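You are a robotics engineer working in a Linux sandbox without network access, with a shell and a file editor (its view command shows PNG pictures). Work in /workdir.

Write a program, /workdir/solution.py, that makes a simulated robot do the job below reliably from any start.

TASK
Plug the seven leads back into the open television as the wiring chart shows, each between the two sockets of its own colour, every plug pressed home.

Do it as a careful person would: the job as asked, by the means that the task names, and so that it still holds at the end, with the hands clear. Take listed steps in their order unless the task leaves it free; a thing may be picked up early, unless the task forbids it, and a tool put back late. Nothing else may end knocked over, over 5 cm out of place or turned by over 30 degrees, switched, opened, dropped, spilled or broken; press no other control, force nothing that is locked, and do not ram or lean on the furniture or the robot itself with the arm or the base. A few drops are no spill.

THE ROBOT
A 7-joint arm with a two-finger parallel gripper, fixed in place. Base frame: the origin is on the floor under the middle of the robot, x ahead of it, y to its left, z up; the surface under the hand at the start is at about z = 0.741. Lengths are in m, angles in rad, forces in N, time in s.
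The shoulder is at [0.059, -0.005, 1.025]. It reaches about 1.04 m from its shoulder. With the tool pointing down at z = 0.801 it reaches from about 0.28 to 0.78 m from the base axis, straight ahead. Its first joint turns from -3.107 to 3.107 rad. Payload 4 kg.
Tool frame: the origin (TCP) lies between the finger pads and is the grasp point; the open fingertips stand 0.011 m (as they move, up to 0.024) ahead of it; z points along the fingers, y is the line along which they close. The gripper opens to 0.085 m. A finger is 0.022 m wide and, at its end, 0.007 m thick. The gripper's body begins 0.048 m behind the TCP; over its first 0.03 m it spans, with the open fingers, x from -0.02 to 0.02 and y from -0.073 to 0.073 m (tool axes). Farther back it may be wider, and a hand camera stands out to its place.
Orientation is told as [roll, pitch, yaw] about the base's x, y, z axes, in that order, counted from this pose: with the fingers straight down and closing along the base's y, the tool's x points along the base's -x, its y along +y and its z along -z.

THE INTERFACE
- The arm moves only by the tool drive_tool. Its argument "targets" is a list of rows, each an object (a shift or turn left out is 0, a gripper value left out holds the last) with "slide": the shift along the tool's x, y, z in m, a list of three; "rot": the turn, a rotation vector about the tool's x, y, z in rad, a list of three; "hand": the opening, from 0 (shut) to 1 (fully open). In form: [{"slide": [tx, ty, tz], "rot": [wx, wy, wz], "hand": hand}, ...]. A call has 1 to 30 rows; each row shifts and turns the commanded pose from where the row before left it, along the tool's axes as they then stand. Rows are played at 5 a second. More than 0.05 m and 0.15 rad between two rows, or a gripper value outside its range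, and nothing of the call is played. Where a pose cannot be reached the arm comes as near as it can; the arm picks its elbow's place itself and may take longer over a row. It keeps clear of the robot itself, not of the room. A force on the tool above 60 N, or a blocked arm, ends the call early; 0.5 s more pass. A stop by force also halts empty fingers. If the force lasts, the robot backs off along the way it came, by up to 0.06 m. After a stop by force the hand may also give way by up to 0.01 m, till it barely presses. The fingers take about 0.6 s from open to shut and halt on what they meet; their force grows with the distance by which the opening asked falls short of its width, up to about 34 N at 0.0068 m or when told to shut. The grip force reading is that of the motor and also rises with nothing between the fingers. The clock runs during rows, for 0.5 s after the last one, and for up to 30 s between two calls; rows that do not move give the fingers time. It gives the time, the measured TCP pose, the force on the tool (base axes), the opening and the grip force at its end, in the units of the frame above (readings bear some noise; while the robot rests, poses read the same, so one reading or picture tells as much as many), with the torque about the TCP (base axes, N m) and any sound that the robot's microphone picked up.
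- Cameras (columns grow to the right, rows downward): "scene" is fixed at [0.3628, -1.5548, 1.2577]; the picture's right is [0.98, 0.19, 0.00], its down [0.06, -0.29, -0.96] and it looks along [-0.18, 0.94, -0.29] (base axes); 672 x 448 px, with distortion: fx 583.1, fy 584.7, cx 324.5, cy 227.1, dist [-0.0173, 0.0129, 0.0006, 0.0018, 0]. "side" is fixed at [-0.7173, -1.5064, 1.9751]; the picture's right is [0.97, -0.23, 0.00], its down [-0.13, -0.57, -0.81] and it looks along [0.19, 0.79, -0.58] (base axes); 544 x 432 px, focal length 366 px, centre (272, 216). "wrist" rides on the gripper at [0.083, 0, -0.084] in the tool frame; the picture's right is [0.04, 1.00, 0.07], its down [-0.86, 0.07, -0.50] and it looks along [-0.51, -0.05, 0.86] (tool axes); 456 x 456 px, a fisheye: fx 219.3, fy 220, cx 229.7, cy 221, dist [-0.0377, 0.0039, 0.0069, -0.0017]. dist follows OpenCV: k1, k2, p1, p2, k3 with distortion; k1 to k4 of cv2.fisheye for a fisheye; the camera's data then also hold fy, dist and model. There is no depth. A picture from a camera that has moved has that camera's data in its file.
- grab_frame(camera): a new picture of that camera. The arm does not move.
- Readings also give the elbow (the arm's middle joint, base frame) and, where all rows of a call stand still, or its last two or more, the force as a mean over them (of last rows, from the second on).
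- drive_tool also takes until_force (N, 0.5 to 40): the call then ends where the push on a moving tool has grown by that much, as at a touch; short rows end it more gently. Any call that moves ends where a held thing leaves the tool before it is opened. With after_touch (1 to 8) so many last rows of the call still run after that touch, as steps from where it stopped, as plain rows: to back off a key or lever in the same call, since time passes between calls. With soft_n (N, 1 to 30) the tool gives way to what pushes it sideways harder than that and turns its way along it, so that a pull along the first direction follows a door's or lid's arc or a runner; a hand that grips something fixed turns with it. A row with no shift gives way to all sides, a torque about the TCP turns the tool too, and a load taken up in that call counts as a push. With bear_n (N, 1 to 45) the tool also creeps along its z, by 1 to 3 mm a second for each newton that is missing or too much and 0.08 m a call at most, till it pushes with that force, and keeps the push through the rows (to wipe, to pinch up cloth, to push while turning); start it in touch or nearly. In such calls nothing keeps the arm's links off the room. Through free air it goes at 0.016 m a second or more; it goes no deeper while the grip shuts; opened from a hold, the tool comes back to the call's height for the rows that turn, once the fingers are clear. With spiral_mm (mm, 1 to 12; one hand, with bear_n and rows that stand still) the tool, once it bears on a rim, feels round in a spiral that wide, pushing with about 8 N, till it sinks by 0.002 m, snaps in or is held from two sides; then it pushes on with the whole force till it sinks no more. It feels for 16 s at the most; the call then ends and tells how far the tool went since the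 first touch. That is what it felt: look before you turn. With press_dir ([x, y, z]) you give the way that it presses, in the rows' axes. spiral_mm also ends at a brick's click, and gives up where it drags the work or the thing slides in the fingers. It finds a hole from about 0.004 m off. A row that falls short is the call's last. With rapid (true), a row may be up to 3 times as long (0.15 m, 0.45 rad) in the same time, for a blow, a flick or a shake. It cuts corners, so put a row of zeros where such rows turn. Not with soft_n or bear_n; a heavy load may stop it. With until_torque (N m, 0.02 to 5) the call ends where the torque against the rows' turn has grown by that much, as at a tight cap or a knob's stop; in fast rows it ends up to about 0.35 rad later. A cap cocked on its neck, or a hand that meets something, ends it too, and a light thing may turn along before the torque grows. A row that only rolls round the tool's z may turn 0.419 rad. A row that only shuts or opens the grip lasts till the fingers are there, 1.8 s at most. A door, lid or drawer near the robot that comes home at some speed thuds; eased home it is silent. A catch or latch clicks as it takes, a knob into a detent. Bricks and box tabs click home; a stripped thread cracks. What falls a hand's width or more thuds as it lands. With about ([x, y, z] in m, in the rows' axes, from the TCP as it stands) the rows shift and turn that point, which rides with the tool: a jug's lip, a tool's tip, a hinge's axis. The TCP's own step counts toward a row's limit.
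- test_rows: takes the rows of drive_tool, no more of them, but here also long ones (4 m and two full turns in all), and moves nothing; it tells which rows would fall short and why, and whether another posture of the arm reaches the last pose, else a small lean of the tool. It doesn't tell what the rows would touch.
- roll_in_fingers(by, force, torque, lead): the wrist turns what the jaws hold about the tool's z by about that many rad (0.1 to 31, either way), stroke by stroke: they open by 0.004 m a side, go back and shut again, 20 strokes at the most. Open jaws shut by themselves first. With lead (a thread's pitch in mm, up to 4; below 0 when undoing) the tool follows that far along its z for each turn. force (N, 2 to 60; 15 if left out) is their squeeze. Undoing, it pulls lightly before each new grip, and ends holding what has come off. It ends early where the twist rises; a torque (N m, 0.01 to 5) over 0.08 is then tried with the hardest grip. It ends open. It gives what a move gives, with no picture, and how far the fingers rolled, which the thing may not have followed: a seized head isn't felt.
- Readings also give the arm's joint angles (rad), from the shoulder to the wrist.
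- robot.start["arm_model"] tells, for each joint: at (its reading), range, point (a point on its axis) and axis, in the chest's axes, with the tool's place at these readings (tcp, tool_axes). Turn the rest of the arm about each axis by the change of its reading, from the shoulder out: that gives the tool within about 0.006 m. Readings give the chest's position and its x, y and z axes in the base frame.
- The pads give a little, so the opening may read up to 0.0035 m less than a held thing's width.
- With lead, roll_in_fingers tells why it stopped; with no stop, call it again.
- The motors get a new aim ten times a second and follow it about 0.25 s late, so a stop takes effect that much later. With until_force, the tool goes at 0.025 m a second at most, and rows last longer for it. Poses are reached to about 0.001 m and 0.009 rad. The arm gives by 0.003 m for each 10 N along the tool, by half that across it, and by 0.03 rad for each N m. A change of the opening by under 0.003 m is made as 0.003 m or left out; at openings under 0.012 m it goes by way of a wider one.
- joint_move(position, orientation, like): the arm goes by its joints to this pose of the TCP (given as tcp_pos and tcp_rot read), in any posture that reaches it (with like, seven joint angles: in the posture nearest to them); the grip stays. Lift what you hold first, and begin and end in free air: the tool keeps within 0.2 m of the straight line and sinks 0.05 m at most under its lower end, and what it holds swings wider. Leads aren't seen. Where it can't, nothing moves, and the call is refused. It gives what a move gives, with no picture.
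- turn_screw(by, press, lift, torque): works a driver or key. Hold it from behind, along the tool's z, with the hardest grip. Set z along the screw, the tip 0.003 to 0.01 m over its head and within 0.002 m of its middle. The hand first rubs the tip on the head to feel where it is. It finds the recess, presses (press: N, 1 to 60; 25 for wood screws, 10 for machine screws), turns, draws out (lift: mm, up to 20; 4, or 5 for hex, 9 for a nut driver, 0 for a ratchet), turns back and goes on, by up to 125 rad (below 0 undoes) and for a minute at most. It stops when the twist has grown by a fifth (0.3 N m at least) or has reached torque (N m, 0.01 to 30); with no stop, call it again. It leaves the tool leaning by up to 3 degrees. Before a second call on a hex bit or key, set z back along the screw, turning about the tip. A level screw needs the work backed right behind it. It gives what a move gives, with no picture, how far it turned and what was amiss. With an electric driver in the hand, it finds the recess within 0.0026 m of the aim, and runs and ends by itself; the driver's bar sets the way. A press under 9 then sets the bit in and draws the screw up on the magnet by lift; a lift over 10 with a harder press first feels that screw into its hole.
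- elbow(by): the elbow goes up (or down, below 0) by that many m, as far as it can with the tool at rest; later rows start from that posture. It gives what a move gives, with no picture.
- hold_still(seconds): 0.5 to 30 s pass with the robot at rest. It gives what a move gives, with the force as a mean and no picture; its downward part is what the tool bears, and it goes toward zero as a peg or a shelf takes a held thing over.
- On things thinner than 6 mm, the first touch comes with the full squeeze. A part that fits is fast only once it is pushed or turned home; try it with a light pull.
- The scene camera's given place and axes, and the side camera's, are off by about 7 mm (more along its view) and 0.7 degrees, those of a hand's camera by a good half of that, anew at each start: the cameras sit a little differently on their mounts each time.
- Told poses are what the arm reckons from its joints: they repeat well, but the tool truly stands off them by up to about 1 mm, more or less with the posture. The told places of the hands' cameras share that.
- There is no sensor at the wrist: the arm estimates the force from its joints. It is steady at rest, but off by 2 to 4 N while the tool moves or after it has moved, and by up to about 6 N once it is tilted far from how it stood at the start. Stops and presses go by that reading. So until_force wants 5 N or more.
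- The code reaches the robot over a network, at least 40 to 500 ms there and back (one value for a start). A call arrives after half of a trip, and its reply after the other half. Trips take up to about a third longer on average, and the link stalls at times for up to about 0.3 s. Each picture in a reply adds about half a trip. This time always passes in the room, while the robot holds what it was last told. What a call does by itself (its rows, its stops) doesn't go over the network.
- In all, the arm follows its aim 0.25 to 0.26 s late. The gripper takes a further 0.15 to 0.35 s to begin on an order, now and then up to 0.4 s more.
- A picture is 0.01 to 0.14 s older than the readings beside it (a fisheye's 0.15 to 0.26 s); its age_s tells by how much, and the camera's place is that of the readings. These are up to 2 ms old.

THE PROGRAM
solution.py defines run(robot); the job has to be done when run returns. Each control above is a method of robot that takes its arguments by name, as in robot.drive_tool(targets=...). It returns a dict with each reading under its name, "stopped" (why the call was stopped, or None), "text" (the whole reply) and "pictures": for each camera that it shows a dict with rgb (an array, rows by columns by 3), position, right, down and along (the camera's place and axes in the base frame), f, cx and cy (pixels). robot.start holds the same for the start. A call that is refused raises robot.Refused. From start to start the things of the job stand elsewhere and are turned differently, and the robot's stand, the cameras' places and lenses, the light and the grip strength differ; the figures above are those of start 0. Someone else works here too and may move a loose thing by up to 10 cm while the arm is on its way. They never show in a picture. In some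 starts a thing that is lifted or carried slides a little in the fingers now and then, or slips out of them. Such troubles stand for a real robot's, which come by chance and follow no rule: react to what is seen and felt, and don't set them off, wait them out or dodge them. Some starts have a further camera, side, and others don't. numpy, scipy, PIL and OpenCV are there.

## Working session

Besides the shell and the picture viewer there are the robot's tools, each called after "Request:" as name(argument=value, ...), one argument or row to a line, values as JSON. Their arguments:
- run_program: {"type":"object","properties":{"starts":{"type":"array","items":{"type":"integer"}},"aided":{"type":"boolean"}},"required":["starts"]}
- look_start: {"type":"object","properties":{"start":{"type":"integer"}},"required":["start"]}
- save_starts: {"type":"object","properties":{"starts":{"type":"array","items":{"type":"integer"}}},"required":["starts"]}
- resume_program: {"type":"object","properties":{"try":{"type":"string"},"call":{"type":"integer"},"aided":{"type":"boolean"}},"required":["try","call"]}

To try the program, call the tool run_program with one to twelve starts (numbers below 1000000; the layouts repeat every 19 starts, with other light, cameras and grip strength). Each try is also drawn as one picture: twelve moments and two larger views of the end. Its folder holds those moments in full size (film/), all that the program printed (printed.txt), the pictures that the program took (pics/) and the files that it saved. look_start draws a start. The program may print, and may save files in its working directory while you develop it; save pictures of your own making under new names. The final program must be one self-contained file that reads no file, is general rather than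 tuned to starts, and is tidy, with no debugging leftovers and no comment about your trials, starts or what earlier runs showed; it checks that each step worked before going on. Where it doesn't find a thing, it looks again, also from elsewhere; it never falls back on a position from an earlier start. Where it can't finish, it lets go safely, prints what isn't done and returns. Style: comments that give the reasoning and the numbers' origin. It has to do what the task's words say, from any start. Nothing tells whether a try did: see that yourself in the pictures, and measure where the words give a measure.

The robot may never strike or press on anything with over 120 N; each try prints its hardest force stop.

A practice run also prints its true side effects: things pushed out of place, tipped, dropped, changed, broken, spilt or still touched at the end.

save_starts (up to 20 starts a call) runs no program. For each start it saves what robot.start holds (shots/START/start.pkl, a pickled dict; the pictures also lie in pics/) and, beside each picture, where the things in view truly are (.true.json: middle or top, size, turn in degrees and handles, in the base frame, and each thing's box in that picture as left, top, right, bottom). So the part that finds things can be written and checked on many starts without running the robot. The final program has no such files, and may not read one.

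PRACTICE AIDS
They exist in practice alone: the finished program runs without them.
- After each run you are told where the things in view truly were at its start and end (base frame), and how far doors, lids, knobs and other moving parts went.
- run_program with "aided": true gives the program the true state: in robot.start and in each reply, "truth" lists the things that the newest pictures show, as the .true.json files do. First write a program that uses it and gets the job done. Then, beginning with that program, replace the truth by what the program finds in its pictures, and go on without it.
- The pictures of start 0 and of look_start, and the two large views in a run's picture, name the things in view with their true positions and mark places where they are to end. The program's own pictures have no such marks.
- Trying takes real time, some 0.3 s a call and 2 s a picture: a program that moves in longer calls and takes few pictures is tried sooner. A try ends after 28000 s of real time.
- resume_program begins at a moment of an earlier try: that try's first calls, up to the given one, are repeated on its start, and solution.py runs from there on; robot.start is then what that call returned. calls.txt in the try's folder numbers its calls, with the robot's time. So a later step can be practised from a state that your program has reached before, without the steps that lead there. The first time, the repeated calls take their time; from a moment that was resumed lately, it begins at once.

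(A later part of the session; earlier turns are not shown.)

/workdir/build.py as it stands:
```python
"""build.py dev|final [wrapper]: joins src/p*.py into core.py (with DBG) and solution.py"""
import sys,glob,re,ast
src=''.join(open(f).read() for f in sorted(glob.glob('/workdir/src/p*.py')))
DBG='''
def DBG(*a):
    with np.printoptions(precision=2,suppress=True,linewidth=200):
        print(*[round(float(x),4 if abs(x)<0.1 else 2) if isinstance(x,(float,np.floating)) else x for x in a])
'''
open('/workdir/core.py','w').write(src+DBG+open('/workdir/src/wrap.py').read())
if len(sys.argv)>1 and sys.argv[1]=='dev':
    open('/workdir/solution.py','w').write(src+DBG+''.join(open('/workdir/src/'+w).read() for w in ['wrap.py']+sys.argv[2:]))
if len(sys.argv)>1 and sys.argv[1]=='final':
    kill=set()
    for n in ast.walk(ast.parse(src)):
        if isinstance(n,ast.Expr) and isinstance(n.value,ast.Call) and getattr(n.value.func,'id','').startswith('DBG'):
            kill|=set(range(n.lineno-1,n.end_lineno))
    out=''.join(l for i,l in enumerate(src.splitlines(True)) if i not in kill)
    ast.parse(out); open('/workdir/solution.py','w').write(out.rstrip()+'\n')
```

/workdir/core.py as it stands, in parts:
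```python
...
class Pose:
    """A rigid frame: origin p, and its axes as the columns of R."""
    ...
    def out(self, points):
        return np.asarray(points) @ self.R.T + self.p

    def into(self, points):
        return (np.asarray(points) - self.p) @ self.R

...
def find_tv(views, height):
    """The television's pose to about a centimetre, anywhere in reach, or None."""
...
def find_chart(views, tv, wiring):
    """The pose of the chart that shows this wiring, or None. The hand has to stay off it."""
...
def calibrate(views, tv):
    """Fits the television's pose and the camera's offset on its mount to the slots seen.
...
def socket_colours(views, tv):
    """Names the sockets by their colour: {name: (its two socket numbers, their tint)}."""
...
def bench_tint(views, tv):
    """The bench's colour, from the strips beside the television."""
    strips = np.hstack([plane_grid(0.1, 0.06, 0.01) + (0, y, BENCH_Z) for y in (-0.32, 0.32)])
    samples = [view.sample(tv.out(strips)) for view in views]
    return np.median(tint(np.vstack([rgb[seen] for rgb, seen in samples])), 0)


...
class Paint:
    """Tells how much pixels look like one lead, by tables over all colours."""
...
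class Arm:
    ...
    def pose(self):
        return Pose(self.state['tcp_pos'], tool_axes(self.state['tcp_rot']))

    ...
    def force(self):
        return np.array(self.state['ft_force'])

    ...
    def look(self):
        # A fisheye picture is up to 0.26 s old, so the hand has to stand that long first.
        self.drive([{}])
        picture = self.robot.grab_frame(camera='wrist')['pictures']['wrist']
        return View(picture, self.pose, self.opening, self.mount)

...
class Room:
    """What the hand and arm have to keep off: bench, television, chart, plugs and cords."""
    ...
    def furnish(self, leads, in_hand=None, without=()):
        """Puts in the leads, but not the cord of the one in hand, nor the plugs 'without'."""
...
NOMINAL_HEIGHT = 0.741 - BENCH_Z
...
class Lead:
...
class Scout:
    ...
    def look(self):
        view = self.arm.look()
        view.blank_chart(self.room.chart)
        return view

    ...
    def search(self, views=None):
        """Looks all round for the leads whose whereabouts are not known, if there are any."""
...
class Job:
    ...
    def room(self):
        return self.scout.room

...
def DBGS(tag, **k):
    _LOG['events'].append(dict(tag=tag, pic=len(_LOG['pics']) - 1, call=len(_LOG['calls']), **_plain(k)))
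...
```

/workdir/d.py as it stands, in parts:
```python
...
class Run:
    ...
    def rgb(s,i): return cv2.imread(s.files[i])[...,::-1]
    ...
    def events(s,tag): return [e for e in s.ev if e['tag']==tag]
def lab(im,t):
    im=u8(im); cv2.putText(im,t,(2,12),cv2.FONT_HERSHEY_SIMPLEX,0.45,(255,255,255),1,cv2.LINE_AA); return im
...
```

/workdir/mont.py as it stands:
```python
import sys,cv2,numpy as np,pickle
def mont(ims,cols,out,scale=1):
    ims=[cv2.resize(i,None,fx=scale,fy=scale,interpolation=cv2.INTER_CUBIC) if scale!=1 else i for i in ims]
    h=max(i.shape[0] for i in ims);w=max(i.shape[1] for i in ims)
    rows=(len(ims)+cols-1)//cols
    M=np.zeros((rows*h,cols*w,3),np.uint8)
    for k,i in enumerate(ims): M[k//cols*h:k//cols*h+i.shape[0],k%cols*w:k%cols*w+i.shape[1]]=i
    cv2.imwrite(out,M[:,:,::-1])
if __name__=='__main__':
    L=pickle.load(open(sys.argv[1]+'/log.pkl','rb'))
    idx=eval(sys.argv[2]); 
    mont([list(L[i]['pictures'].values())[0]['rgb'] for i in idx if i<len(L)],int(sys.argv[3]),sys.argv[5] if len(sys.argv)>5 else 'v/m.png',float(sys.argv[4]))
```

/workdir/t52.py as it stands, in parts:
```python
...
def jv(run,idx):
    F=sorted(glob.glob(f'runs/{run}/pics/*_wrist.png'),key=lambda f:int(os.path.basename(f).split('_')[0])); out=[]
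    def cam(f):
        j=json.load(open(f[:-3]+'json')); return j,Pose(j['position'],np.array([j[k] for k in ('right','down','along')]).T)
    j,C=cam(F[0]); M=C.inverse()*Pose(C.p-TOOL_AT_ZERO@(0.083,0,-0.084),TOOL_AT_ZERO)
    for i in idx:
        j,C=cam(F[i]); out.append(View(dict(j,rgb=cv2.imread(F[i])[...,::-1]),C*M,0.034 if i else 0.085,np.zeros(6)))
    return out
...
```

```bash
cd /workdir && cat mkx.py; cat src/x1.py | cut -c1-200; sed -n 330,620p src/p5_plan.py
```

```text
from d import *
# mkx.py RUN_startN pic [names...]: resume wrapper
r=Run(sys.argv[1]); job,L=job_at(r,int(sys.argv[2])); P=lambda q:f'Pose({q.p.tolist()},{q.R.tolist()})'
open('src/x1.py','w').write(f'''
def _run(robot):
    job=Job(robot); sc=job.scout; job.arm.mount=np.array({r.mount.tolist()}); tv={P(job.room.tv)}; chart={P(r.chart)}
    wiring={ {n:([int(k) for k in p],np.array(c).tolist()) for n,(p,c) in r.wiring.items()} }; bench=np.array({np.array(r.bench).tolist()})
    seated={ {n:[int(k) for k in l.seated] for n,l in L.items()} }
    job.arm.grip(0.034); near=sc.views_all_round(tv); sc.room=Room(tv,chart)
    tints={{n:np.array(c) for n,(p,c) in wiring.items()}}
    sc.leads=[Lead(n,p,Paint(n,tints,bench)) for n,(p,c) in wiring.items()]
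    sc.leads.sort(key=lambda lead: SOCKET_TURNS[lead.sockets].sum())
    for l in sc.leads: l.seated=seated[l.name]
    sc.lookouts,sc.overview=[(v,tv) for v in near],near[0]
    DBGS('scene',tv=tv,chart=chart,mount=job.arm.mount,wiring={{n:(p,np.array(c)) for n,(p,c) in wiring.items()}},bench=bench)
    for v in near: v.blank_chart(chart)
    sc.search(near)
    for l in sc.leads:
        if l.name in {sys.argv[3:]}: job.wire_lead(l)
''')

def _run(robot):
    job=Job(robot); sc=job.scout; job.arm.mount=np.array([0.0026302187397342068, 0.000805480382250147, 0.0006130869951414254, -0.00125381305800979, -0.0014406230290050861, -0.00012675928224756521]); t
    wiring={'white': ([1, 0], [-0.02543911524116993, 0.040140245109796524, 5.436405658721924]), 'yellow': ([2, 3], [0.018598197028040886, 0.8159462213516235, 5.067523956298828]), 'green': ([4, 5], [-0
    seated={'white': [], 'yellow': [3, 2], 'green': [5, 4], 'red': [7, 6], 'blue': [9, 8], 'pink': [10, 11], 'brown': [13]}
    job.arm.grip(0.034); near=sc.views_all_round(tv); sc.room=Room(tv,chart)
    tints={n:np.array(c) for n,(p,c) in wiring.items()}
    sc.leads=[Lead(n,p,Paint(n,tints,bench)) for n,(p,c) in wiring.items()]
    sc.leads.sort(key=lambda lead: SOCKET_TURNS[lead.sockets].sum())
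    for l in sc.leads: l.seated=seated[l.name]
    sc.lookouts,sc.overview=[(v,tv) for v in near],near[0]
    DBGS('scene',tv=tv,chart=chart,mount=job.arm.mount,wiring={n:(p,np.array(c)) for n,(p,c) in wiring.items()},bench=bench)
    for v in near: v.blank_chart(chart)
    sc.search(near)
    for l in sc.leads:
        if l.name in ['brown']: job.wire_lead(l)
        way = tv * Pose(SOCKETS[first], turn((side * np.pi / 2 + veer) * UP))
        edge, lying = settled(way, -fall * side, room)
        swing = abs(wrap(azimuth(way.into(tv.out(SOCKETS[second])))))
        cost = ((veer + 0.15 * side * fall) / 0.22) ** 2 + 0.3 * swing + 5.0 * (edge > 0.18)
        cost += 100 * max(0.04 - passing(way.p, way.out((0.2, 0, 0)), room.arches), 0)
        # The plug touches down 45 mm beyond the cord's reach and is then drawn into line.
        landing = way.out((0.245, 0, BENCH_Z + BODY_HALF[1]))
        cost += 150 * max(-0.11 - room.bench.into(landing)[0], 0)
        yield Drape(cost + awkwardness(lying, room), landing, lying)


def perches(plug, first, length, room):
    """Where the hand can lay a plug whose cord is anchored in the first socket.

    Yields the cost, the pose to lay it in and the pose that it comes to rest in. The arch falls
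    back to the side that it lies on now, and turns the plug as before.
    """
    anchor = room.tv.out(SOCKETS[first])
    askew = turn(np.clip(wrap(azimuth(plug.R[:, 0]) - azimuth(plug.p - anchor)), -0.55, 0.55) * UP)
    for angle in np.radians(range(0, 360, 12)):
        way = Pose(anchor, turn(angle * UP))
        edge, lying = settled(way, 0, room)
        place = way.nudged([length - 0.015, 0, 0, 0, 0, 0])
        if edge > length - 0.045:       # the cord does not reach down to the bench
            place = way.nudged([0.16, 0, 0, 0, 0, 0])
            lying = put_on_ground(place.nudged([0, 0, 0, 0, 0.3, 0]), room)
        cost = max(awkwardness(place, room), awkwardness(lying, room))
        cost += 100 * max(0.04 - passing(anchor, place.p, room.arches), 0)
        yield cost + 3.0 * (lying.gap(plug)[0] < 0.025), place, Pose(lying.p, askew @ lying.R)


def berths(near, room):
    """(cost, pose): where a free lead can be laid out beside the television, by one plug."""
    for (x, yaw), y, side in itertools.product(((0.16, 0), (0.2, 0), (-0.06, np.pi)),
                                               np.arange(0.27, 0.42, 0.02), (1, -1)):
        lying = room.bench * Pose((x, side * y, BENCH_Z + BODY_HALF[2]), turn(yaw * UP))
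        ends = lying.out([(0.03, 0, 0), (-0.28, 0, 0)])
        free = min(passing(*ends, room.strewn), np.abs(room.tv.into(ends)[:, 1]).min() - TV_HALF[1])
        yield (5 * np.linalg.norm(lying.p - near) + 120 * max(0.04 - free, 0)
               + awkwardness(lying, room)), lying


def pinning_corner(lead, tv):
    """The corner of the television that rests on a lead's cord, or None."""
    if tilted(tv) and len(lead.loose) == 2:
        line = tv.into(np.linspace(lead.loose[0].p, lead.loose[1].p, 30))
        raised = line[:, :2] @ tv.R[2, :2] > 0
        under = raised & (np.abs(line[:, :2]) < TV_HALF + 0.01).all(1) & (line[:, 2].max() < -0.02)
        if under.any():
            return tv.out(np.copysign((*TV_HALF, BENCH_Z), line[under].mean(0)))
    return None


def holding(held, place, R):
    """The hand's pose that has the held plug at a place."""
    return Pose(place - R @ held.p, R)


def free_route(start, held, home, room, trail, corner, landing, yaw):
    """The hand's way with a lead whose other plug lies at 'trail' and is to land at 'landing'.

    Returns three stretches: lifting the lead, swinging it over and laying it down.
    """
    def aloft(place, height, share):
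        place = place + (height - room.tv.into(place)[2]) * UP
        return holding(held, place, eased(Pose(place, turn(share * yaw * UP) @ start.R)).R)

    # Rising toward the lead's other end peels it off the bench instead of dragging it about.
    plug = (start * held).p
    top = plug + 0.45 * (trail - plug)
    top[:2] = unit(top[:2]) * np.clip(np.hypot(*top[:2]), 0.3, 0.75)
    lift = [start.shifted(0.02 * UP)]
    if corner is not None:
        # A level pull would drag the television along. Drawn up over the corner that rests on it,
        # the cord takes the corner's weight and slips off it.
        top = corner + 0.06 * unit((corner - room.tv.p) * (1, 1, 0))
        lift.append(aloft(corner + 0.3 * (plug - corner), 0.05, 0))
    lift.append(aloft(top, CARRY_HEIGHT, 0))
    # The stiff cord loops out behind a plug: its far tip hangs 0.06 m back and 0.2 m down.
    end = home * held.inverse()
    touch = landing + 0.06 * unit((upright(end.R) @ held.R[:, 0]) * (1, 1, 0)) + 0.2 * UP
    swing = [aloft(top + s * (touch - top), CARRY_HEIGHT, s) for s in (0.25, 0.5, 0.75, 1)]
    swing.append(aloft(touch, room.tv.into(touch)[2], 1))
    # Coming down early leaves the free plug where it landed; the level end draws the cord straight.
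    over = home.p + HOVER * UP
    low = over + 0.3 * (landing - over) * (1, 1, 0) + 0.03 * UP
    lay = [holding(held, low, swing[-1].toward(end, 0.7).R), holding(held, over, end.R)]
    return lift, swing, lay


def tethered_route(start, held, home, anchor, orbit, yaw, tail):
    """The hand's way with a plug on its cord round the seated one, in the same three stretches.

    On the way the plug comes within 0.12 m of it, so that the cord arches clear of the boards.
    A hand that holds the cord, with a tail hanging from it, comes closer in and goes higher.
    """
    end = home * held.inverse()
    plug, over = (start * held).p - anchor, home.p + HOVER * UP - anchor
    close = np.array([0.12, 0.11 - 0.015 * abs(orbit)]) * (1 - tail / CORD_LENGTH)
    radii, high = (np.hypot(*plug[:2]), *close, np.hypot(*over[:2])), 0.075 + 0.25 * tail
    unturned = Pose(start.p, turn(-yaw * UP) @ end.R)
    route = []
    for s in np.linspace(0.125, 1, 8):
        radius = np.interp(s, (0, 0.3, 0.6, 1), radii)
        height = np.interp(s, (0, 0.25, 0.875, 1), (plug[2] + 0.025, high, high, over[2]))
        progress = np.interp(s, (0.15, 0.875), (0, 1))
        R = turn(progress * yaw * UP) @ start.toward(unturned, s).R
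        place = anchor + radius * heading(azimuth(plug) + progress * orbit) + height * UP
        route.append(holding(held, place, R))
    return [start.shifted(0.02 * UP)], [], route


# A plug's way to the pose 'home': in a socket or, with no socket, on the ground. 'lying' is where
# the lead's other plug will then lie, if it is free; 'pinned' that the television is on the cord.
Plan = collections.namedtuple('Plan', 'cost grasp socket home lying route pinned')

# Costs only rank plans. They are scaled so that a slight drawback counts about 1, and a good plan
# comes to under 5. Laying a plug down elsewhere is priced above all sound ways of plugging it in.
DETOUR = 12


def path_of(plan):
    """All the hand's way, from over the plug to its place and up again."""
    tool, end = plan.grasp.tool, plan.home * plan.grasp.held.inverse()
    route = sum(plan.route(tool, plan.grasp.held, plan.home), [])
    return [tool.shifted(0.06 * UP), tool] + route + [end, end.shifted(0.04 * UP)]


def far_end(plug):
    """Where the other plug of a straight lead lies."""
    return plug.nudged([-CORD_LENGTH - 0.028, 0, 0, 0, 0, np.pi])


class Planner:
    """Chooses how the next plug of one lead is taken and where it goes."""

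    def __init__(self, arm, room, leads, lead, only_aside=False):
        self.arm, self.room, self.leads, self.lead = arm, room, leads, lead
        self.only_aside, self.drapes = only_aside, {}

    def routes(self, cost, grasp, socket, home, drape=None):
        """The plans that bring a grasped plug to a pose, one for each way of turning."""
        lead, tool, end = self.lead, grasp.tool, home * grasp.held.inverse()
        # A lead that lies across this one slides off where the lifted cord is steep, but is
        # carried along on the level stretch behind the held plug.
        cost += grasp.cost + sum(100 * max(0.13 - np.linalg.norm(place - tool.p), 0)
                                 for place in lead.burdens)
        for yaw in both_ways(azimuth(upright(end.R)[:, 0]) - azimuth(upright(tool.R)[:, 0])):
            plan = Plan(cost + 0.2 * abs(yaw), grasp, socket, home, None, None, False)
            if lead.seated:
                anchor = self.room.tv.out(SOCKETS[lead.seated[0]])
                for orbit in both_ways(azimuth(home.p - anchor) - azimuth(tool.p - anchor)):
                    # An arch swung round is twisted by twice that angle, less the plug's turn.
                    twist = ((2 * orbit - yaw) / 4) ** 2 + 3 * max(abs(orbit) - np.pi, 0)
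                    yield plan._replace(cost=plan.cost + twist, route=functools.partial(
                        tethered_route, anchor=anchor, orbit=orbit, yaw=yaw, tail=grasp.tail))
            else:
                others = [other.p for other in lead.loose if other is not grasp.plug]
                trail = others[0] if others else (tool * grasp.held).out((-CORD_LENGTH / 2, 0, 0))
                corner = pinning_corner(lead, self.room.tv)
                route = functools.partial(free_route, room=self.room, trail=trail, corner=corner,
                                          landing=drape.landing, yaw=yaw)
                yield plan._replace(lying=drape.lying, route=route, pinned=corner is not None)

    def forecast(self, first, lying):
        """What it will cost to plug in the second plug from where it is to lie.

        Since that is only roughly known, it counts half.
        """
        later = copy.copy(self.lead)
        later.moved([lying])
        later.seated, later.misses = [first], 0
        leads = [later if lead is self.lead else lead for lead in self.leads]
        sequel = Planner(self.arm, copy.copy(self.room), leads, later).direct_plan()
        return 0.5 * (min(sequel.cost, DETOUR) if sequel else DETOUR) - 3

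    def drape(self, first, fall):
        """The best way to lay the lead out from a first socket, the second plug's turn included."""
        if (first, fall) not in self.drapes:
            second = sum(self.lead.sockets) - first
            drape = min(drapes(first, second, fall, self.room), key=lambda way: way.cost)
            if drape.cost < DETOUR:
                drape = drape._replace(cost=drape.cost + self.forecast(first, drape.lying))
            self.drapes[first, fall] = drape
        return self.drapes[first, fall]

    def to_sockets(self, ways):
        tv, free = self.room.tv, [k for k in self.lead.sockets if k not in self.lead.seated]
        for socket, grasp, flip in itertools.product(free, ways, (0, 1)):
            home = seat(tv, socket, flip)
            if self.lead.seated:
                yield from self.routes(0, grasp, socket, home)
                continue
            pointing = (home * grasp.held.inverse()).R[:, 2] @ tv.R[:, 0]
            falls = [fall for fall in (1, -1) if fall * pointing > -0.1]
            drape = max((self.drape(socket, fall) for fall in falls), key=lambda way: way.cost)
            yield from self.routes(drape.cost + len(falls) - 1, grasp, socket, home, drape)

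    def laid(self, grasp, place):
        """The pose in which to let go of what is held, for the plug to lie at a place."""
        taken = grasp.tool * grasp.held if grasp.tail else grasp.plug
        _, pitch, roll = Rotation.from_matrix(taken.R).as_euler('ZYX')
        flatter = np.clip(pitch, 0, 0.3 if grasp.tail else 0.5)
        R = attitude(azimuth(place.R[:, 0]), np.clip(flatter, pitch - 0.6, pitch + 0.6), roll)
        home = put_on_ground(Pose(place.out((-0.9 * grasp.tail, 0, 0)), R), self.room)
        pads, rest = self.room.hand_clearance(home * grasp.held.inverse(), grasp.width + 0.01)
        lacking = 0.002 - min(pads, rest - 0.003)       # the height that the opened hand needs
        return home.shifted(np.clip(lacking, 0.002 + 0.2 * grasp.tail, 0.04) * UP)

    def to_ground(self, ways):
        """Plans that lay a plug where it is easy to take."""
        lead, room, round_anchor = self.lead, self.room, []
        if ways and lead.seated:
            first = lead.seated[0]
            found = perches(ways[0].plug, first, lead.paint.length, room)
            for cost, place, lying in sorted(found, key=lambda perch: perch[0])[:12]:
                round_anchor.append((cost + self.forecast(first, lying), place))
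        for grasp in ways:
            places = [(cost + 3.0 * (place.gap(grasp.plug)[0] < 0.04), place)
                      for cost, place in round_anchor or berths(grasp.tool.p, room)]
            for cost, place in sorted(places, key=lambda place: place[0])[:8]:
                drape = Drape(0, far_end(place).out((0.045, 0, 0)), far_end(place))
                home = self.laid(grasp, place)
                yield from self.routes(lead.detour + cost, grasp, None, home, drape)

    def choose(self, plans, margin_of):
        """The cheapest plan that the hand has room for and the arm can follow, or None."""
        room, misses, best = self.room, self.lead.misses, None
        # What has failed is not simply done again: each miss blurs the costs some more.
        random = np.random.default_rng(misses)
        blur = collections.defaultdict(lambda: random.uniform(0, min(0.7 * misses, 4)))
        plans = [plan._replace(cost=plan.cost + blur[id(plan.grasp)] + blur[id(plan.home)])
                 for plan in plans]
        for plan in sorted(plans, key=lambda plan: plan.cost)[:300]:
            if best and plan.cost > best.cost - 0.1:
                break
            path = path_of(plan)
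            if room.hand_clearance(path[-2], plan.grasp.width + 0.01)[1] < 0.003:
                continue
            cost = plan.cost + 2 * room.brushing(path)
            if (best is None or cost < best.cost) and room.passable(path):
                margin = margin_of(path)
                cost += 15 * max(0.2 - margin, 0)
                if margin > 0.04 and (best is None or cost < best.cost):
                    best = plan._replace(cost=cost)
        return best

    def firm_grasps(self):
        lead, ways = self.lead, []
        for plug in [] if lead.hidden else lead.loose:
            self.room.furnish(self.leads, lead, [plug])
            ways += grasps(plug, self.room, self.arm.kinematics.spans)
        return self.in_reach(ways)

    def all_grasps(self):
        lead, ways = self.lead, []
        for plug in lead.loose:
            self.room.furnish(self.leads, lead)
            if lead.cord and pinning_corner(lead, self.room.tv) is None:
                ways += pinches(plug, lead.cord, self.room)
            self.room.furnish(self.leads, lead, [plug])
            ways += [] if lead.hidden else hauls(plug, self.room)
        return self.firm_grasps() + self.in_reach(ways)

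    def in_reach(self, ways):
        self.room.furnish(self.leads, self.lead, self.lead.loose)
        return [way for way in ways if self.arm.postures_for([way.tool], self.room)]

    def best_margin(self, path):
        return max([-1] + [margin for margin, _ in self.arm.postures_for(path, self.room)])

    def direct_plan(self):
        return self.choose(self.to_sockets(self.firm_grasps()), self.best_margin)

    def plan(self):
        """The best plan for the empty hand, or None."""
        # Freeing a pinned lead shifts the sockets, which then have to be looked at anew.
        pinned = pinning_corner(self.lead, self.room.tv) is not None
        direct = None if self.only_aside or pinned else self.direct_plan()
        if direct and direct.cost < self.lead.detour:
            return direct
        detour = self.choose(self.to_ground(self.all_grasps()), self.best_margin)
        return min(filter(None, (direct, detour)), key=lambda plan: plan.cost, default=None)

    def plan_on(self, plans):
        """The best of these plans for the hand that already holds the plug, or None."""
        return self.choose(plans, lambda path: self.arm.margin_from_here(path[2:], self.room))
```

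```bash
cd /workdir && export OMP_NUM_THREADS=1 OPENBLAS_NUM_THREADS=1 && cat > mkx2.py <<'E'
from t52 import *
# mkx2.py RUN_startN "seated sockets" : resume wrapper that only lets go
run=sys.argv[1]; V=jv(run,range(8)); tv,m=calibrate(V[2:],find_tv(V[:2],NOMINAL_HEIGHT)); w=socket_colours(V[2:],tv); chart=find_chart(V,tv,w); bench=bench_tint(V[2:],tv)
P=lambda q:f'Pose({q.p.tolist()},{q.R.tolist()})'
open('src/x2.py','w').write(f'''
def _run(robot):
    job=Job(robot); sc=job.scout; arm=job.arm; arm.mount=np.array({m.tolist()}); tv={P(tv)}; chart={P(chart)}
    wiring={ {n:([int(k) for k in p],np.array(c).tolist()) for n,(p,c) in w.items()} }; bench=np.array({np.array(bench).tolist()})
    sc.room=Room(tv,chart); tints={{n:np.array(c) for n,(p,c) in wiring.items()}}
    sc.leads=[Lead(n,p,Paint(n,tints,bench)) for n,(p,c) in wiring.items()]
    for l in sc.leads: l.seated=[k for k in {sys.argv[2]} if k in l.sockets]
    DBGS('scene',tv=tv,chart=chart,mount=arm.mount,wiring={{n:(p,np.array(c)) for n,(p,c) in wiring.items()}},bench=bench)
    lead=[l for l in sc.leads if {sys.argv[2]}[-1] in l.sockets][0]
    lead.seated.pop(); sc.room.furnish(sc.leads,lead); lead.seated.append({sys.argv[2]}[-1])
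    drive=arm.drive
    def spy(rows,**k):
        ok=drive(rows,**k)
        if rows!=[{{}}]: DBG('d',len(rows),k.get('until_force'),ok,(tv.into(arm.pose.p)*1e3).round(),arm.pose.R[:,2]@tv.R,(arm.force@tv.R).round(),round(arm.opening*1e3),arm.state.get('heard') or '')
        return ok
    arm.drive=spy
    DBG(arm.opening,arm.force@tv.R,tv.into(arm.pose.p)*1e3,arm.state.get('heard')); arm.look()
    {sys.argv[3]}
    arm.look()
''')
E
python3 mkx2.py 021_start111 "[2,3,4,5,6,7,9,8]" "job.let_go()" && python3 build.py dev x2.py
```

```text
(no output)
```

Request:
resume_program(
  try="021_start111",
  call=580,
  aided=true,
)

```text
start 111: the program ran to its end; ended at 1249 s after 8 calls; force stops 0; side effects: none; picture: runs/022_start111/film.png
truly, at the start (base frame, m): brown lead middle [0.432, 0.095, 0.741]; brown plug middle [0.31, 0.126, 0.744], turned -104.0 degrees; brown plug middle [0.554, 0.067, 0.744], turned -104.0 degrees; pink lead middle [0.41, 0.167, 0.741]; pink plug middle [0.286, 0.172, 0.744], turned -92.0 degrees; pink plug middle [0.534, 0.162, 0.744], turned -94.0 degrees; red lead middle [0.512, 0.162, 0.743]; red plug middle [0.393, 0.217, 0.744], turned -124.0 degrees; red plug middle [0.641, 0.133, 0.744], turned -98.0 degrees; blue lead middle [0.371, -0.55, 0.742]; blue plug middle [0.25, -0.5, 0.746], turned -112.0 degrees; blue plug middle [0.493, -0.599, 0.744], turned -113.0 degrees; green lead middle [0.494, 0.24, 0.741]; green plug middle [0.36, 0.244, 0.744], turned -91.0 degrees; green plug middle [0.628, 0.239, 0.744], turned -91.0 degrees; yellow lead middle [0.316, -0.433, 0.741]
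truly, at the end (base frame, m): brown lead middle [0.432, 0.095, 0.741]; brown plug middle [0.31, 0.126, 0.744], turned -104.0 degrees; brown plug middle [0.554, 0.067, 0.744], turned -104.0 degrees; pink lead middle [0.41, 0.167, 0.741]; pink plug middle [0.286, 0.172, 0.744], turned -92.0 degrees; pink plug middle [0.534, 0.162, 0.744], turned -94.0 degrees; red lead middle [0.366, -0.178, 0.819]; red plug middle [0.388, -0.213, 0.784], turned 86.0 degrees; red plug middle [0.392, -0.085, 0.781], turned -29.0 degrees; blue lead middle [0.332, -0.353, 0.774]; blue plug middle [0.303, -0.473, 0.745], turned 1.0 degrees; blue plug middle [0.405, -0.269, 0.788], turned -64.0 degrees; green lead middle [0.283, -0.161, 0.844]; green plug middle [0.267, -0.12, 0.784], turned 88.0 degrees; green plug middle [0.333, -0.209, 0.785], turned -95.0 degrees; yellow lead middle [0.299, -0.207, 0.832]
                                                                                                                                                                                                                                                                                                                                                                                                                                                                                                                                                                                                                                                                                                                                                                                                                                                                                                                                                                                                                                                                                                                                                                                                                                                                                                                                                                                                                                                                                                                                                        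                                                                                                                                                                                                                                                                                                                                                                                                                                                                                                                                                                                                                                                                                                                                                                                                                                                                                                                                                                                                                                          .
```

```bash
cd /workdir && cut -c1-200 runs/022_start111/printed.txt; ls runs/022_start111/pics | head -20; tail -12 runs/022_start111/calls.txt; diff <(head -580 runs/022_start111/calls.txt) <(head -580 runs/021_start111/calls.txt) | head
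```

```text
0.0 [-0.19  1.19  0.5 ] [ 96.45 -10.8   29.53] None
d 2 None True [ 97. -11.  30.] [ 0.54 -0.   -0.84] [-0.  1.  1.] 22 
d 2 10 True [ 66. -10.  40.] [ 0.54 -0.   -0.84] [1. 2. 0.] 22 
d 14 8 True [ 67. -10. 193.] [-0. -0. -1.] [ 0.  1. -1.] 22 
d 1 None True [ 67. -10. 194.] [ 0. -0. -1.] [ 0.  2. -1.] 22 
END pic 2 call 8 real 17 cpu 4
                                                                                                                                                                                                        
635_wrist.json
635_wrist.png
641_wrist.json
641_wrist.png
577 1228.4 s drive_tool
578 1229.5 s drive_tool
579 1230.5 s drive_tool
580 1231.7 s drive_tool
581 1235.4 s drive_tool
582 1235.7 s grab_frame
583 1237.4 s drive_tool
584 1239.5 s drive_tool
585 1246.6 s drive_tool
586 1247.6 s drive_tool
587 1248.6 s drive_tool
588 1248.9 s grab_frame
215,580c215,580
< 215 488.6 s joint_move
< 216 493.5 s drive_tool
< 217 496.0 s drive_tool
< 218 497.0 s drive_tool
< 219 497.3 s grab_frame
< 220 499.0 s drive_tool
< 221 500.6 s drive_tool
< 222 501.6 s drive_tool
< 223 501.9 s grab_frame
```

```bash
cd /workdir && python3 build.py final && for d in runs/017_* runs/020_*; do [ $d = runs/020_start39 ] && continue; python3 - $d <<'E'
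import sys,re
L=open(sys.argv[1]+'/printed.txt').read().splitlines(); cur=''; plan=''; out=[]
for l in L:
    if l.startswith('=='): prev=cur; cur=' '.join(l.split()[1:3])
    if l.startswith('   plan'): plan=l
    if 'snag' in l: out.append(f'  {cur}: '+re.sub(r'\s+',' ',re.sub(r'(snag \S+ \S+) [^\[]*',r'\1 ',l))+' | '+re.sub(r'.*(GROUND|socket)(.*) g .*(lean [^l]*).*(yaw.*)',r'\1\2 \3 \4',plan))
    if 'tv shift' in l and 'None' not in l:
        x=[float(a) for a in re.findall(r'-?\d+\.\d*',l)]
        if abs(x[0])+abs(x[1])>3: out.append(f'  after {prev}: {l.strip()}')
if out: print(sys.argv[1]); print('\n'.join(out))
E
done
```

```text
runs/017_start12
  green 1:  snag 0.02 0 [-0.4 -3.9 -3.2] [-0.04 0.03 0.12] | socket [-98  35] w 18 slant 39 lean [0.6 0. ]  yaw 1.5 orbit -2.09
  green 1:  snag 0.08 0 [-1.2 -6.3 -1.6] [-0.01 0.03 0.07] | socket [-98  35] w 18 slant 39 lean [0.6 0. ]  yaw 1.5 orbit -2.09
runs/017_start17
  blue 1:  snag 0.02 0 [ 1.5 -1.3 -6.2] [ 0.06 -0.01 0.04] | socket [112 -10] w 18 slant 36 lean [-0.6  0. ]  yaw 4.51 orbit 3.05
  blue 1:  snag 0.08 0 [ 2.9 -0.6 -4.8] [ 0.06 -0.01 0.04] | socket [112 -10] w 18 slant 36 lean [-0.6  0. ]  yaw 4.51 orbit 3.05
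  blue 1:  snag 0 -1.5 [ 2.2 -1.3 -5.6] [ 0.07 -0.01 0.04] | socket [112 -10] w 18 slant 36 lean [-0.6  0. ]  yaw 4.51 orbit 3.05
  blue 1:  snag -0.08 0 [-0.3 -0.7 -5.4] [ 0.08 -0.01 0.05] | socket [112 -10] w 18 slant 36 lean [-0.6  0. ]  yaw 4.51 orbit 3.05
  blue 1:  snag 0 -3 [ 3.3 -0.1 -4.6] [ 0.07 -0.01 0.04] | socket [112 -10] w 18 slant 36 lean [-0.6  0. ]  yaw 4.51 orbit 3.05
  blue 1:  snag 0.02 0 [ 1.1 0. -3.1] [ 0.06 -0.01 0.04] | socket [112 -10] w 18 slant 36 lean [-0.6  0. ]  yaw 4.51 orbit 3.05
  blue 1:  snag 0.08 0 [ 1.3 -0.1 -4.1] [ 0.06 -0.01 0.04] | socket [112 -10] w 18 slant 36 lean [-0.6  0. ]  yaw 4.51 orbit 3.05
  blue 1:  snag 0 -1.5 [ 2.4 -0.7 -4.4] [ 0.07 -0.01 0.04] | socket [112 -10] w 18 slant 36 lean [-0.6  0. ]  yaw 4.51 orbit 3.05
  blue 1:  snag -0.08 0 [-1. -1.4 -6. ] [ 0.09 -0.01 0.05] | socket [112 -10] w 18 slant 36 lean [-0.6  0. ]  yaw 4.51 orbit 3.05
  after blue 1: tv shift [-10.69  -6.25   0.  ] -0.047
runs/017_start18
  blue 1:  snag 0.02 0 [ 2.1 1.6 -5. ] [ 0.06 -0.01 0.04] | socket [112 -10] w 18 slant 39 lean [-0.6  0. ]  yaw 4.4 orbit 2.99
  blue 1:  snag 0.08 0 [ 2.3 1.1 -3.8] [ 0.06 -0.01 0.04] | socket [112 -10] w 18 slant 39 lean [-0.6  0. ]  yaw 4.4 orbit 2.99
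  blue 1:  snag 0 -1.5 [ 2.5 1.2 -4.3] [ 0.07 -0.01 0.04] | socket [112 -10] w 18 slant 39 lean [-0.6  0. ]  yaw 4.4 orbit 2.99
  blue 1:  snag -0.08 0 [-2. 0.8 -0.5] [ 0.14 -0.01 0.08] | socket [112 -10] w 18 slant 39 lean [-0.6  0. ]  yaw 4.4 orbit 2.99
runs/017_start22
  yellow 1:  snag 0.02 0 [ 0.5 0.9 -0.4] [-0.04 -0.05 0.12] | socket [-98 -45] w 18 slant 36 lean [ 0.6 -0. ]  yaw 1.31 orbit -1.94
  yellow 1:  snag 0.08 0 [-1.5 -1. 0.8] [-0.01 -0.05 0.07] | socket [-98 -45] w 18 slant 36 lean [ 0.6 -0. ]  yaw 1.31 orbit -1.94
runs/017_start23
  after brown 0: tv shift [23.18 -7.32  0.  ] -0.1
runs/017_start25
  green 1:  snag 0.02 0 [-1.6 -2.1 -3.5] [-0.04 0.03 0.12] | socket [-98  35] w 18 slant 42 lean [ 0.7 -0. ]  yaw 1.59 orbit -2.06
  green 1:  snag 0.08 0 [-5.3 -0.7 -0.5] [0. 0.03 0.07] | socket [-98  35] w 18 slant 42 lean [ 0.7 -0. ]  yaw 1.59 orbit -2.06
runs/020_start27
  green 1:  snag 0.02 0 [ 0. -3.2 -2.2] [-0.04 0.03 0.12] | socket [-98  35] w 18 slant 36 lean [ 0.6 -0. ]  yaw 1.51 orbit -2.07
  green 1:  snag 0.08 0 [-1.1 -1.5 -0.4] [-0.01 0.03 0.07] | socket [-98  35] w 18 slant 36 lean [ 0.6 -0. ]  yaw 1.51 orbit -2.07
runs/020_start29
  yellow 1:  snag 0.02 0 [ 0.2 -1.6 0.6] [-0.04 -0.05 0.11] | socket [-98 -45] w 18 slant 36 lean [ 0.6 -0. ]  yaw 1.38 orbit -1.82
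  yellow 1:  snag 0.08 0 [-2.4 -0.1 0.8] [ 0.02 -0.05 0.09] | socket [-98 -45] w 18 slant 36 lean [ 0.6 -0. ]  yaw 1.38 orbit -1.82
runs/020_start32
  after green 1: tv shift [-2.44  1.83  0.  ] -0.0007
  after green 1: tv shift [ 2.63 -1.97  0.  ] 0.0003
  blue 1:  snag 0.02 0 [ 1.1 -1. -3.7] [ 0.06 -0.01 0.05] | socket [112 -10] w 18 slant 33 lean [-0.5 -0. ]  yaw 5.16 orbit 2.5
  blue 1:  snag 0.08 0 [ 4.5 -1.5 -3.2] [ 0.04 -0.01 0.05] | socket [112 -10] w 18 slant 33 lean [-0.5 -0. ]  yaw 5.16 orbit 2.5
runs/020_start35
  green 1:  snag 0.02 0 [0.1 1.5 0.5] [-0.06 0.03 0.13] | socket [-98  35] w 18 slant 14 lean [0.2 0. ]  yaw 1.52 orbit -2.16
  green 1:  snag 0.08 0 [ 1.5 -4.1 -1.4] [-0.03 0.03 0.09] | socket [-98  35] w 18 slant 14 lean [0.2 0. ]  yaw 1.52 orbit -2.16
  blue 1:  snag 0.02 0 [ 2. 2. -3.1] [ 0.06 -0.01 0.04] | socket [112 -10] w 18 slant 33 lean [-0.5  0. ]  yaw 4.39 orbit 2.98
  blue 1:  snag 0.08 0 [ 1.8 0.5 -3.1] [ 0.06 -0.01 0.04] | socket [112 -10] w 18 slant 33 lean [-0.5  0. ]  yaw 4.39 orbit 2.98
  blue 1:  snag 0 -1.5 [ 2.1 0.3 -1.4] [ 0.06 -0.01 0.04] | socket [112 -10] w 18 slant 33 lean [-0.5  0. ]  yaw 4.39 orbit 2.98
  blue 1:  snag -0.08 0 [-1.4 1.2 0.5] [ 0.09 -0.01 0.05] | socket [112 -10] w 18 slant 33 lean [-0.5  0. ]  yaw 4.39 orbit 2.98
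  after blue 1: tv shift [-2.6  -2.18  0.  ] -0.0137
runs/020_start36
  green 1:  snag 0.02 0 [-2.3 -3.1 -3.8] [-0.04 0.03 0.12] | socket [-98  35] w 18 slant 39 lean [0.6 0. ]  yaw 1.47 orbit -2.1
  green 1:  snag 0.08 0 [-2.8 -4.3 -2.9] [-0.01 0.03 0.07] | socket [-98  35] w 18 slant 39 lean [0.6 0. ]  yaw 1.47 orbit -2.1
  blue 1:  snag 0.02 0 [ 2. -0.6 -2.3] [ 0.06 -0.01 0.04] | socket [112 -10] w 18 slant 36 lean [-0.6  0. ]  yaw 4.49 orbit 3.04
  blue 1:  snag 0.08 0 [ 2.7 -0.2 -2.4] [ 0.06 -0.01 0.04] | socket [112 -10] w 18 slant 36 lean [-0.6  0. ]  yaw 4.49 orbit 3.04
  blue 1:  snag 0 -1.5 [ 1.3 0. -2.4] [ 0.07 -0.01 0.04] | socket [112 -10] w 18 slant 36 lean [-0.6  0. ]  yaw 4.49 orbit 3.04
  blue 1:  snag -0.08 0 [-1.3 -0.1 -2.7] [ 0.09 -0.01 0.05] | socket [112 -10] w 18 slant 36 lean [-0.6  0. ]  yaw 4.49 orbit 3.04
  blue 1:  snag 0 -3 [ 2.8 -1.2 -2.6] [ 0.07 -0.01 0.04] | socket [112 -10] w 18 slant 36 lean [-0.6  0. ]  yaw 4.49 orbit 3.04
  blue 1:  snag 0.02 0 [ 2. -1.1 -4.2] [ 0.06 -0.01 0.04] | socket [112 -10] w 18 slant 36 lean [-0.6  0. ]  yaw 4.49 orbit 3.04
  blue 1:  snag 0.08 0 [ 0.8 -0.9 -3.6] [ 0.06 -0.01 0.04] | socket [112 -10] w 18 slant 36 lean [-0.6  0. ]  yaw 4.49 orbit 3.04
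  blue 1:  snag 0 -1.5 [ 1.8 0.2 -4.2] [ 0.07 -0.01 0.04] | socket [112 -10] w 18 slant 36 lean [-0.6  0. ]  yaw 4.49 orbit 3.04
  blue 1:  snag -0.08 0 [-0.3 -0.3 -5.3] [ 0.09 -0.01 0.05] | socket [112 -10] w 18 slant 36 lean [-0.6  0. ]  yaw 4.49 orbit 3.04
  blue 1:  snag 0 -3 [ 3.6 -0.3 -2.2] [ 0.07 -0.01 0.04] | socket [112 -10] w 18 slant 36 lean [-0.6  0. ]  yaw 4.49 orbit 3.04
  after blue 0: tv shift [21.72 -6.19  0.  ] 0.0697
runs/020_start42
  blue 1:  snag 0.02 0 [-0.3 1.4 -5. ] [ 0.06 -0.01 0.05] | socket [112 -10] w 18 slant 30 lean [-0.5 -0. ]  yaw 4.62 orbit 3.1
  blue 1:  snag 0.08 0 [ 0.4 0.7 -5.7] [ 0.05 -0.01 0.05] | socket [112 -10] w 18 slant 30 lean [-0.5 -0. ]  yaw 4.62 orbit 3.1
  after brown 0: tv shift [30.81 -1.04  0.  ] -0.12
runs/020_start43
  green 1:  snag 0.02 0 [-3.9 -3.1 -4. ] [-0.04 0.03 0.12] | socket [-98  35] w 18 slant 42 lean [ 0.7 -0. ]  yaw 1.49 orbit -2.09
  green 1:  snag 0.08 0 [-1.2 -0.9 -1.2] [-0.01 0.03 0.07] | socket [-98  35] w 18 slant 42 lean [ 0.7 -0. ]  yaw 1.49 orbit -2.09
  yellow 1:  snag 0.02 0 [-0.9 0.6 1.1] [-0.04 -0.05 0.12] | socket [-98 -45] w 18 slant 36 lean [0.6 0. ]  yaw 1.38 orbit -1.84
  yellow 1:  snag 0.08 0 [-4.1 -1.5 -2.6] [ 0.01 -0.05 0.08] | socket [-98 -45] w 18 slant 36 lean [0.6 0. ]  yaw 1.38 orbit -1.84
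runs/020_start45
  green 1:  snag 0.02 0 [-2.3 -2.9 -3.3] [-0.04 0.03 0.12] | socket [-98  35] w 18 slant -45 lean [ 0.7 -0. ]  yaw 1.37 orbit -2.29
  green 1:  snag 0.08 0 [-0.2 1.7 -0.4] [-0.01 0.04 0.07] | socket [-98  35] w 18 slant -45 lean [ 0.7 -0. ]  yaw 1.37 orbit -2.29
```

```bash
cd /workdir && export OMP_NUM_THREADS=1 OPENBLAS_NUM_THREADS=1 && cat > t55.py <<'E'
import sys,re,glob,collections
R=collections.defaultdict(list)
for d in sorted(sum([glob.glob(f'runs/{a}_*') for a in sys.argv[1:]],[])):
    if d.endswith('start39'): continue
    for blk in open(d+'/printed.txt').read().split('\n== ')[1:]:
        P=[l for l in blk.splitlines() if l.startswith('   plan') and 'orbit' in l]
        if not P or 'orbit None' in P[-1] or 'GROUND' in P[-1]: continue
        m=re.search(r'plan (\S+) plug (\[.*?\]) socket (\[.*?\]) w (\d+) slant (\S+) .*lean \[ *(\S+) .*yaw (\S+) orbit (\S+)',P[-1])
        R[re.sub(r'\s+',' ',m[3]),round(float(m[8])),float(m[6])>0,int(m[5])>0].append(f"{d.split('start')[1]}:c{float(m[1]):.0f},s{m[5]},y{float(m[7]):.1f}"+'!'*min(blk.count('snag'),5))
for k in sorted(R): print(k,' '.join(R[k]))
E
python3 t55.py 017 020; python3 - <<'E'
from d import *
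ims=[]
for name in ('017_start17','020_start36','020_start35','020_start42'):
    r=Run(name); S=[e['pic'] for e in r.events('snag')]
    S=[i for i in S if r.tv.into(r.L['pics'][i]['state']['tcp_pos'])[0]>0.035]
    ims+=[lab(r.rgb(i),f'{name} {i}') for i in (S[0]-1,S[0],S[-1],S[-1]+1)]
mont(ims,4,'v/m.png',0.8)
E
```

```text
('[ -25 -105]', 1, True, True) 30:c5,s30,y1.6
('[ -75 -193]', -2, True, False) 45:c6,s-54,y0.4
('[ -75 -193]', -1, False, False) 36:c5,s-51,y-0.3
('[ -75 -193]', -1, False, True) 12:c2,s30,y-1.9 15:c2,s39,y-0.5 16:c2,s30,y-1.8 17:c3,s39,y-0.5 18:c3,s39,y-0.5 21:c3,s36,y-1.6 22:c2,s30,y-1.9 25:c3,s39,y-0.4 27:c2,s30,y-1.8 35:c2,s30,y-1.8 36:c3,s30,y-1.3 38:c2,s36,y-1.8
('[ -75 -193]', -1, True, False) 26:c7,s-54,y1.1
('[ -75 -193]', -1, True, True) 14:c5,s33,y1.4 43:c2,s33,y1.4
('[ 30 -155]', 1, False, True) 29:c2,s30,y0.2
('[ 30 -155]', 2, False, True) 13:c5,s30,y5.0 23:c4,s30,y5.1 28:c4,s30,y4.9 32:c2,s33,y0.3 42:c4,s30,y5.1
('[ 30 -155]', 2, True, True) 30:c3,s30,y1.8
('[ 30 -48]', -3, False, False) 32:c6,s-45,y-4.9
('[ 30 -48]', -3, False, True) 13:c8,s33,y-4.9 28:c6,s39,y-4.9 32:c8,s33,y-4.8
('[ 30 -48]', -3, True, True) 12:c5,s39,y-1.4 14:c5,s33,y-1.8 15:c5,s33,y-1.4 17:c3,s21,y-1.7 21:c4,s33,y-1.4 25:c6,s33,y-1.2 27:c4,s36,y-1.4 36:c6,s39,y-1.6 42:c4,s33,y-1.6 43:c5,s39,y-1.5
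('[ 30 -48]', 3, True, False) 26:c5,s-45,y4.8 45:c5,s-45,y4.8
('[ 50 152]', 0, True, True) 16:c2,s30,y-1.5
('[ 50 152]', 1, False, True) 23:c6,s26,y1.8 42:c6,s23,y1.8
('[ 50 152]', 1, True, True) 23:c4,s33,y-1.5
('[ 58 -100]', -1, True, True) 25:c5,s33,y1.8 26:c3,s27,y1.8 45:c4,s45,y1.8
('[ 58 -100]', 0, False, True) 36:c7,s37,y-1.5
('[-98 -45]', -3, True, False) 23:c5,s-48,y-4.5
('[-98 -45]', -2, False, False) 18:c6,s-57,y-0.6
('[-98 -45]', -2, False, True) 13:c5,s45,y-0.3 21:c7,s27,y-1.6 28:c4,s48,y-0.7 32:c4,s36,y-1.4 42:c3,s21,y-1.7
('[-98 -45]', -2, True, False) 12:c6,s-45,y1.0 17:c8,s-45,y1.4 35:c5,s-45,y1.4 36:c7,s-48,y-4.8 38:c5,s-45,y-4.9 45:c7,s-54,y1.4
('[-98 -45]', -2, True, True) 14:c5,s36,y1.4 15:c5,s36,y1.4 16:c5,s36,y1.3 22:c5,s36,y1.3!! 27:c4,s24,y1.7 29:c4,s36,y1.4!! 43:c6,s36,y1.4!!
('[-98 -45]', 2, False, True) 25:c6,s33,y1.2
('[-98 -45]', 2, True, True) 26:c7,s36,y-1.5
('[-98 192]', 0, True, True) 26:c2,s30,y-2.1
('[-98 192]', 1, False, True) 28:c2,s36,y0.4
('[-98 192]', 1, True, False) 12:c6,s-45,y-1.4 16:c11,s-45,y-1.1 22:c4,s-45,y-1.4 25:c3,s-45,y-1.5 27:c4,s-45,y-1.4 45:c4,s-45,y-1.5
('[-98 192]', 1, True, True) 15:c4,s48,y-1.6 18:c4,s36,y-1.5 21:c3,s33,y-1.4 29:c4,s36,y-1.4 36:c2,s33,y-1.4 38:c4,s33,y-1.6
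('[-98 192]', 2, False, True) 13:c2,s24,y1.3 14:c5,s33,y1.4 17:c3,s36,y-0.6 30:c7,s45,y-0.5 32:c2,s30,y1.3 43:c2,s24,y2.2
('[-98 192]', 2, True, False) 35:c5,s-45,y-0.4
('[-98 192]', 2, True, True) 23:c4,s36,y-1.5 42:c6,s49,y-1.3
('[-98 35]', -2, True, False) 14:c4,s-48,y-4.9 15:c4,s-45,y-4.7 17:c5,s-45,y-4.8 18:c4,s-45,y-4.7 23:c4,s-45,y-4.8 28:c4,s-45,y-4.8 29:c7,s-45,y-5.0 30:c4,s-45,y-4.8 42:c4,s-45,y-4.8 45:c5,s-45,y1.4!!
('[-98 35]', -2, True, True) 12:c4,s39,y1.5!! 16:c4,s18,y1.5 21:c4,s33,y-4.7 22:c3,s12,y1.4 25:c5,s42,y1.6!! 27:c4,s36,y1.5!! 35:c5,s14,y1.5!! 36:c5,s39,y1.5!! 38:c5,s33,y-4.9 43:c5,s42,y1.5!!
('[-98 35]', 1, True, True) 13:c4,s36,y-2.2 21:c3,s27,y-0.1
('[-98 35]', 2, False, True) 13:c4,s36,y3.1 13:c3,s21,y-0.0
('[-98 35]', 2, True, True) 26:c5,s39,y-0.2 32:c8,s32,y-0.7 32:c5,s39,y-0.9
('[112 -10]', -4, False, False) 13:c11,s-45,y-1.1
('[112 -10]', 2, False, True) 14:c5,s33,y5.1 28:c9,s23,y4.7 32:c8,s33,y5.2!!
('[112 -10]', 2, True, True) 26:c3,s33,y1.7
('[112 -10]', 3, False, False) 21:c8,s-60,y2.8 22:c7,s-63,y2.6 43:c8,s-45,y4.5
('[112 -10]', 3, False, True) 15:c6,s48,y2.6 16:c5,s33,y4.5 17:c5,s36,y4.5!!!!! 18:c5,s39,y4.4!!!! 23:c4,s30,y4.6 27:c4,s30,y4.7 29:c5,s33,y4.4 30:c4,s30,y4.5 35:c6,s33,y4.4!!!! 36:c5,s36,y4.5!!!!! 42:c4,s30,y4.6!!
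('[112 -10]', 3, True, True) 12:c3,s30,y1.3 38:c4,s30,y1.3
('[112 85]', -3, False, False) 17:c6,s-45,y-4.7
('[112 85]', -3, False, True) 14:c2,s24,y-4.7 28:c2,s28,y-4.6 30:c3,s24,y-4.6 43:c2,s23,y-4.9 45:c5,s21,y-4.9
('[112 85]', -3, True, True) 12:c3,s21,y-1.4 25:c3,s21,y-1.4 26:c5,s36,y-1.5 35:c5,s26,y-1.6
('[112 85]', -2, False, True) 13:c4,s42,y-0.2 15:c6,s45,y-0.5 18:c4,s36,y-4.9 22:c4,s24,y-5.2 32:c4,s45,y-0.2 36:c5,s42,y-0.4
('[112 85]', -2, True, True) 21:c2,s27,y-1.8 27:c2,s27,y-1.7 29:c5,s36,y-1.2 38:c2,s27,y-1.8
('[30 62]', 0, False, False) 30:c6,s-29,y0.8
('[30 62]', 0, True, True) 29:c2,s21,y-0.8
('[30 62]', 3, False, True) 23:c6,s27,y4.6
('[30 62]', 3, True, False) 35:c6,s-45,y1.7
('[30 62]', 3, True, True) 16:c8,s48,y1.6 16:c7,s42,y1.3 18:c9,s42,y1.4 22:c7,s39,y1.6 29:c10,s48,y1.6 38:c9,s48,y1.5
```

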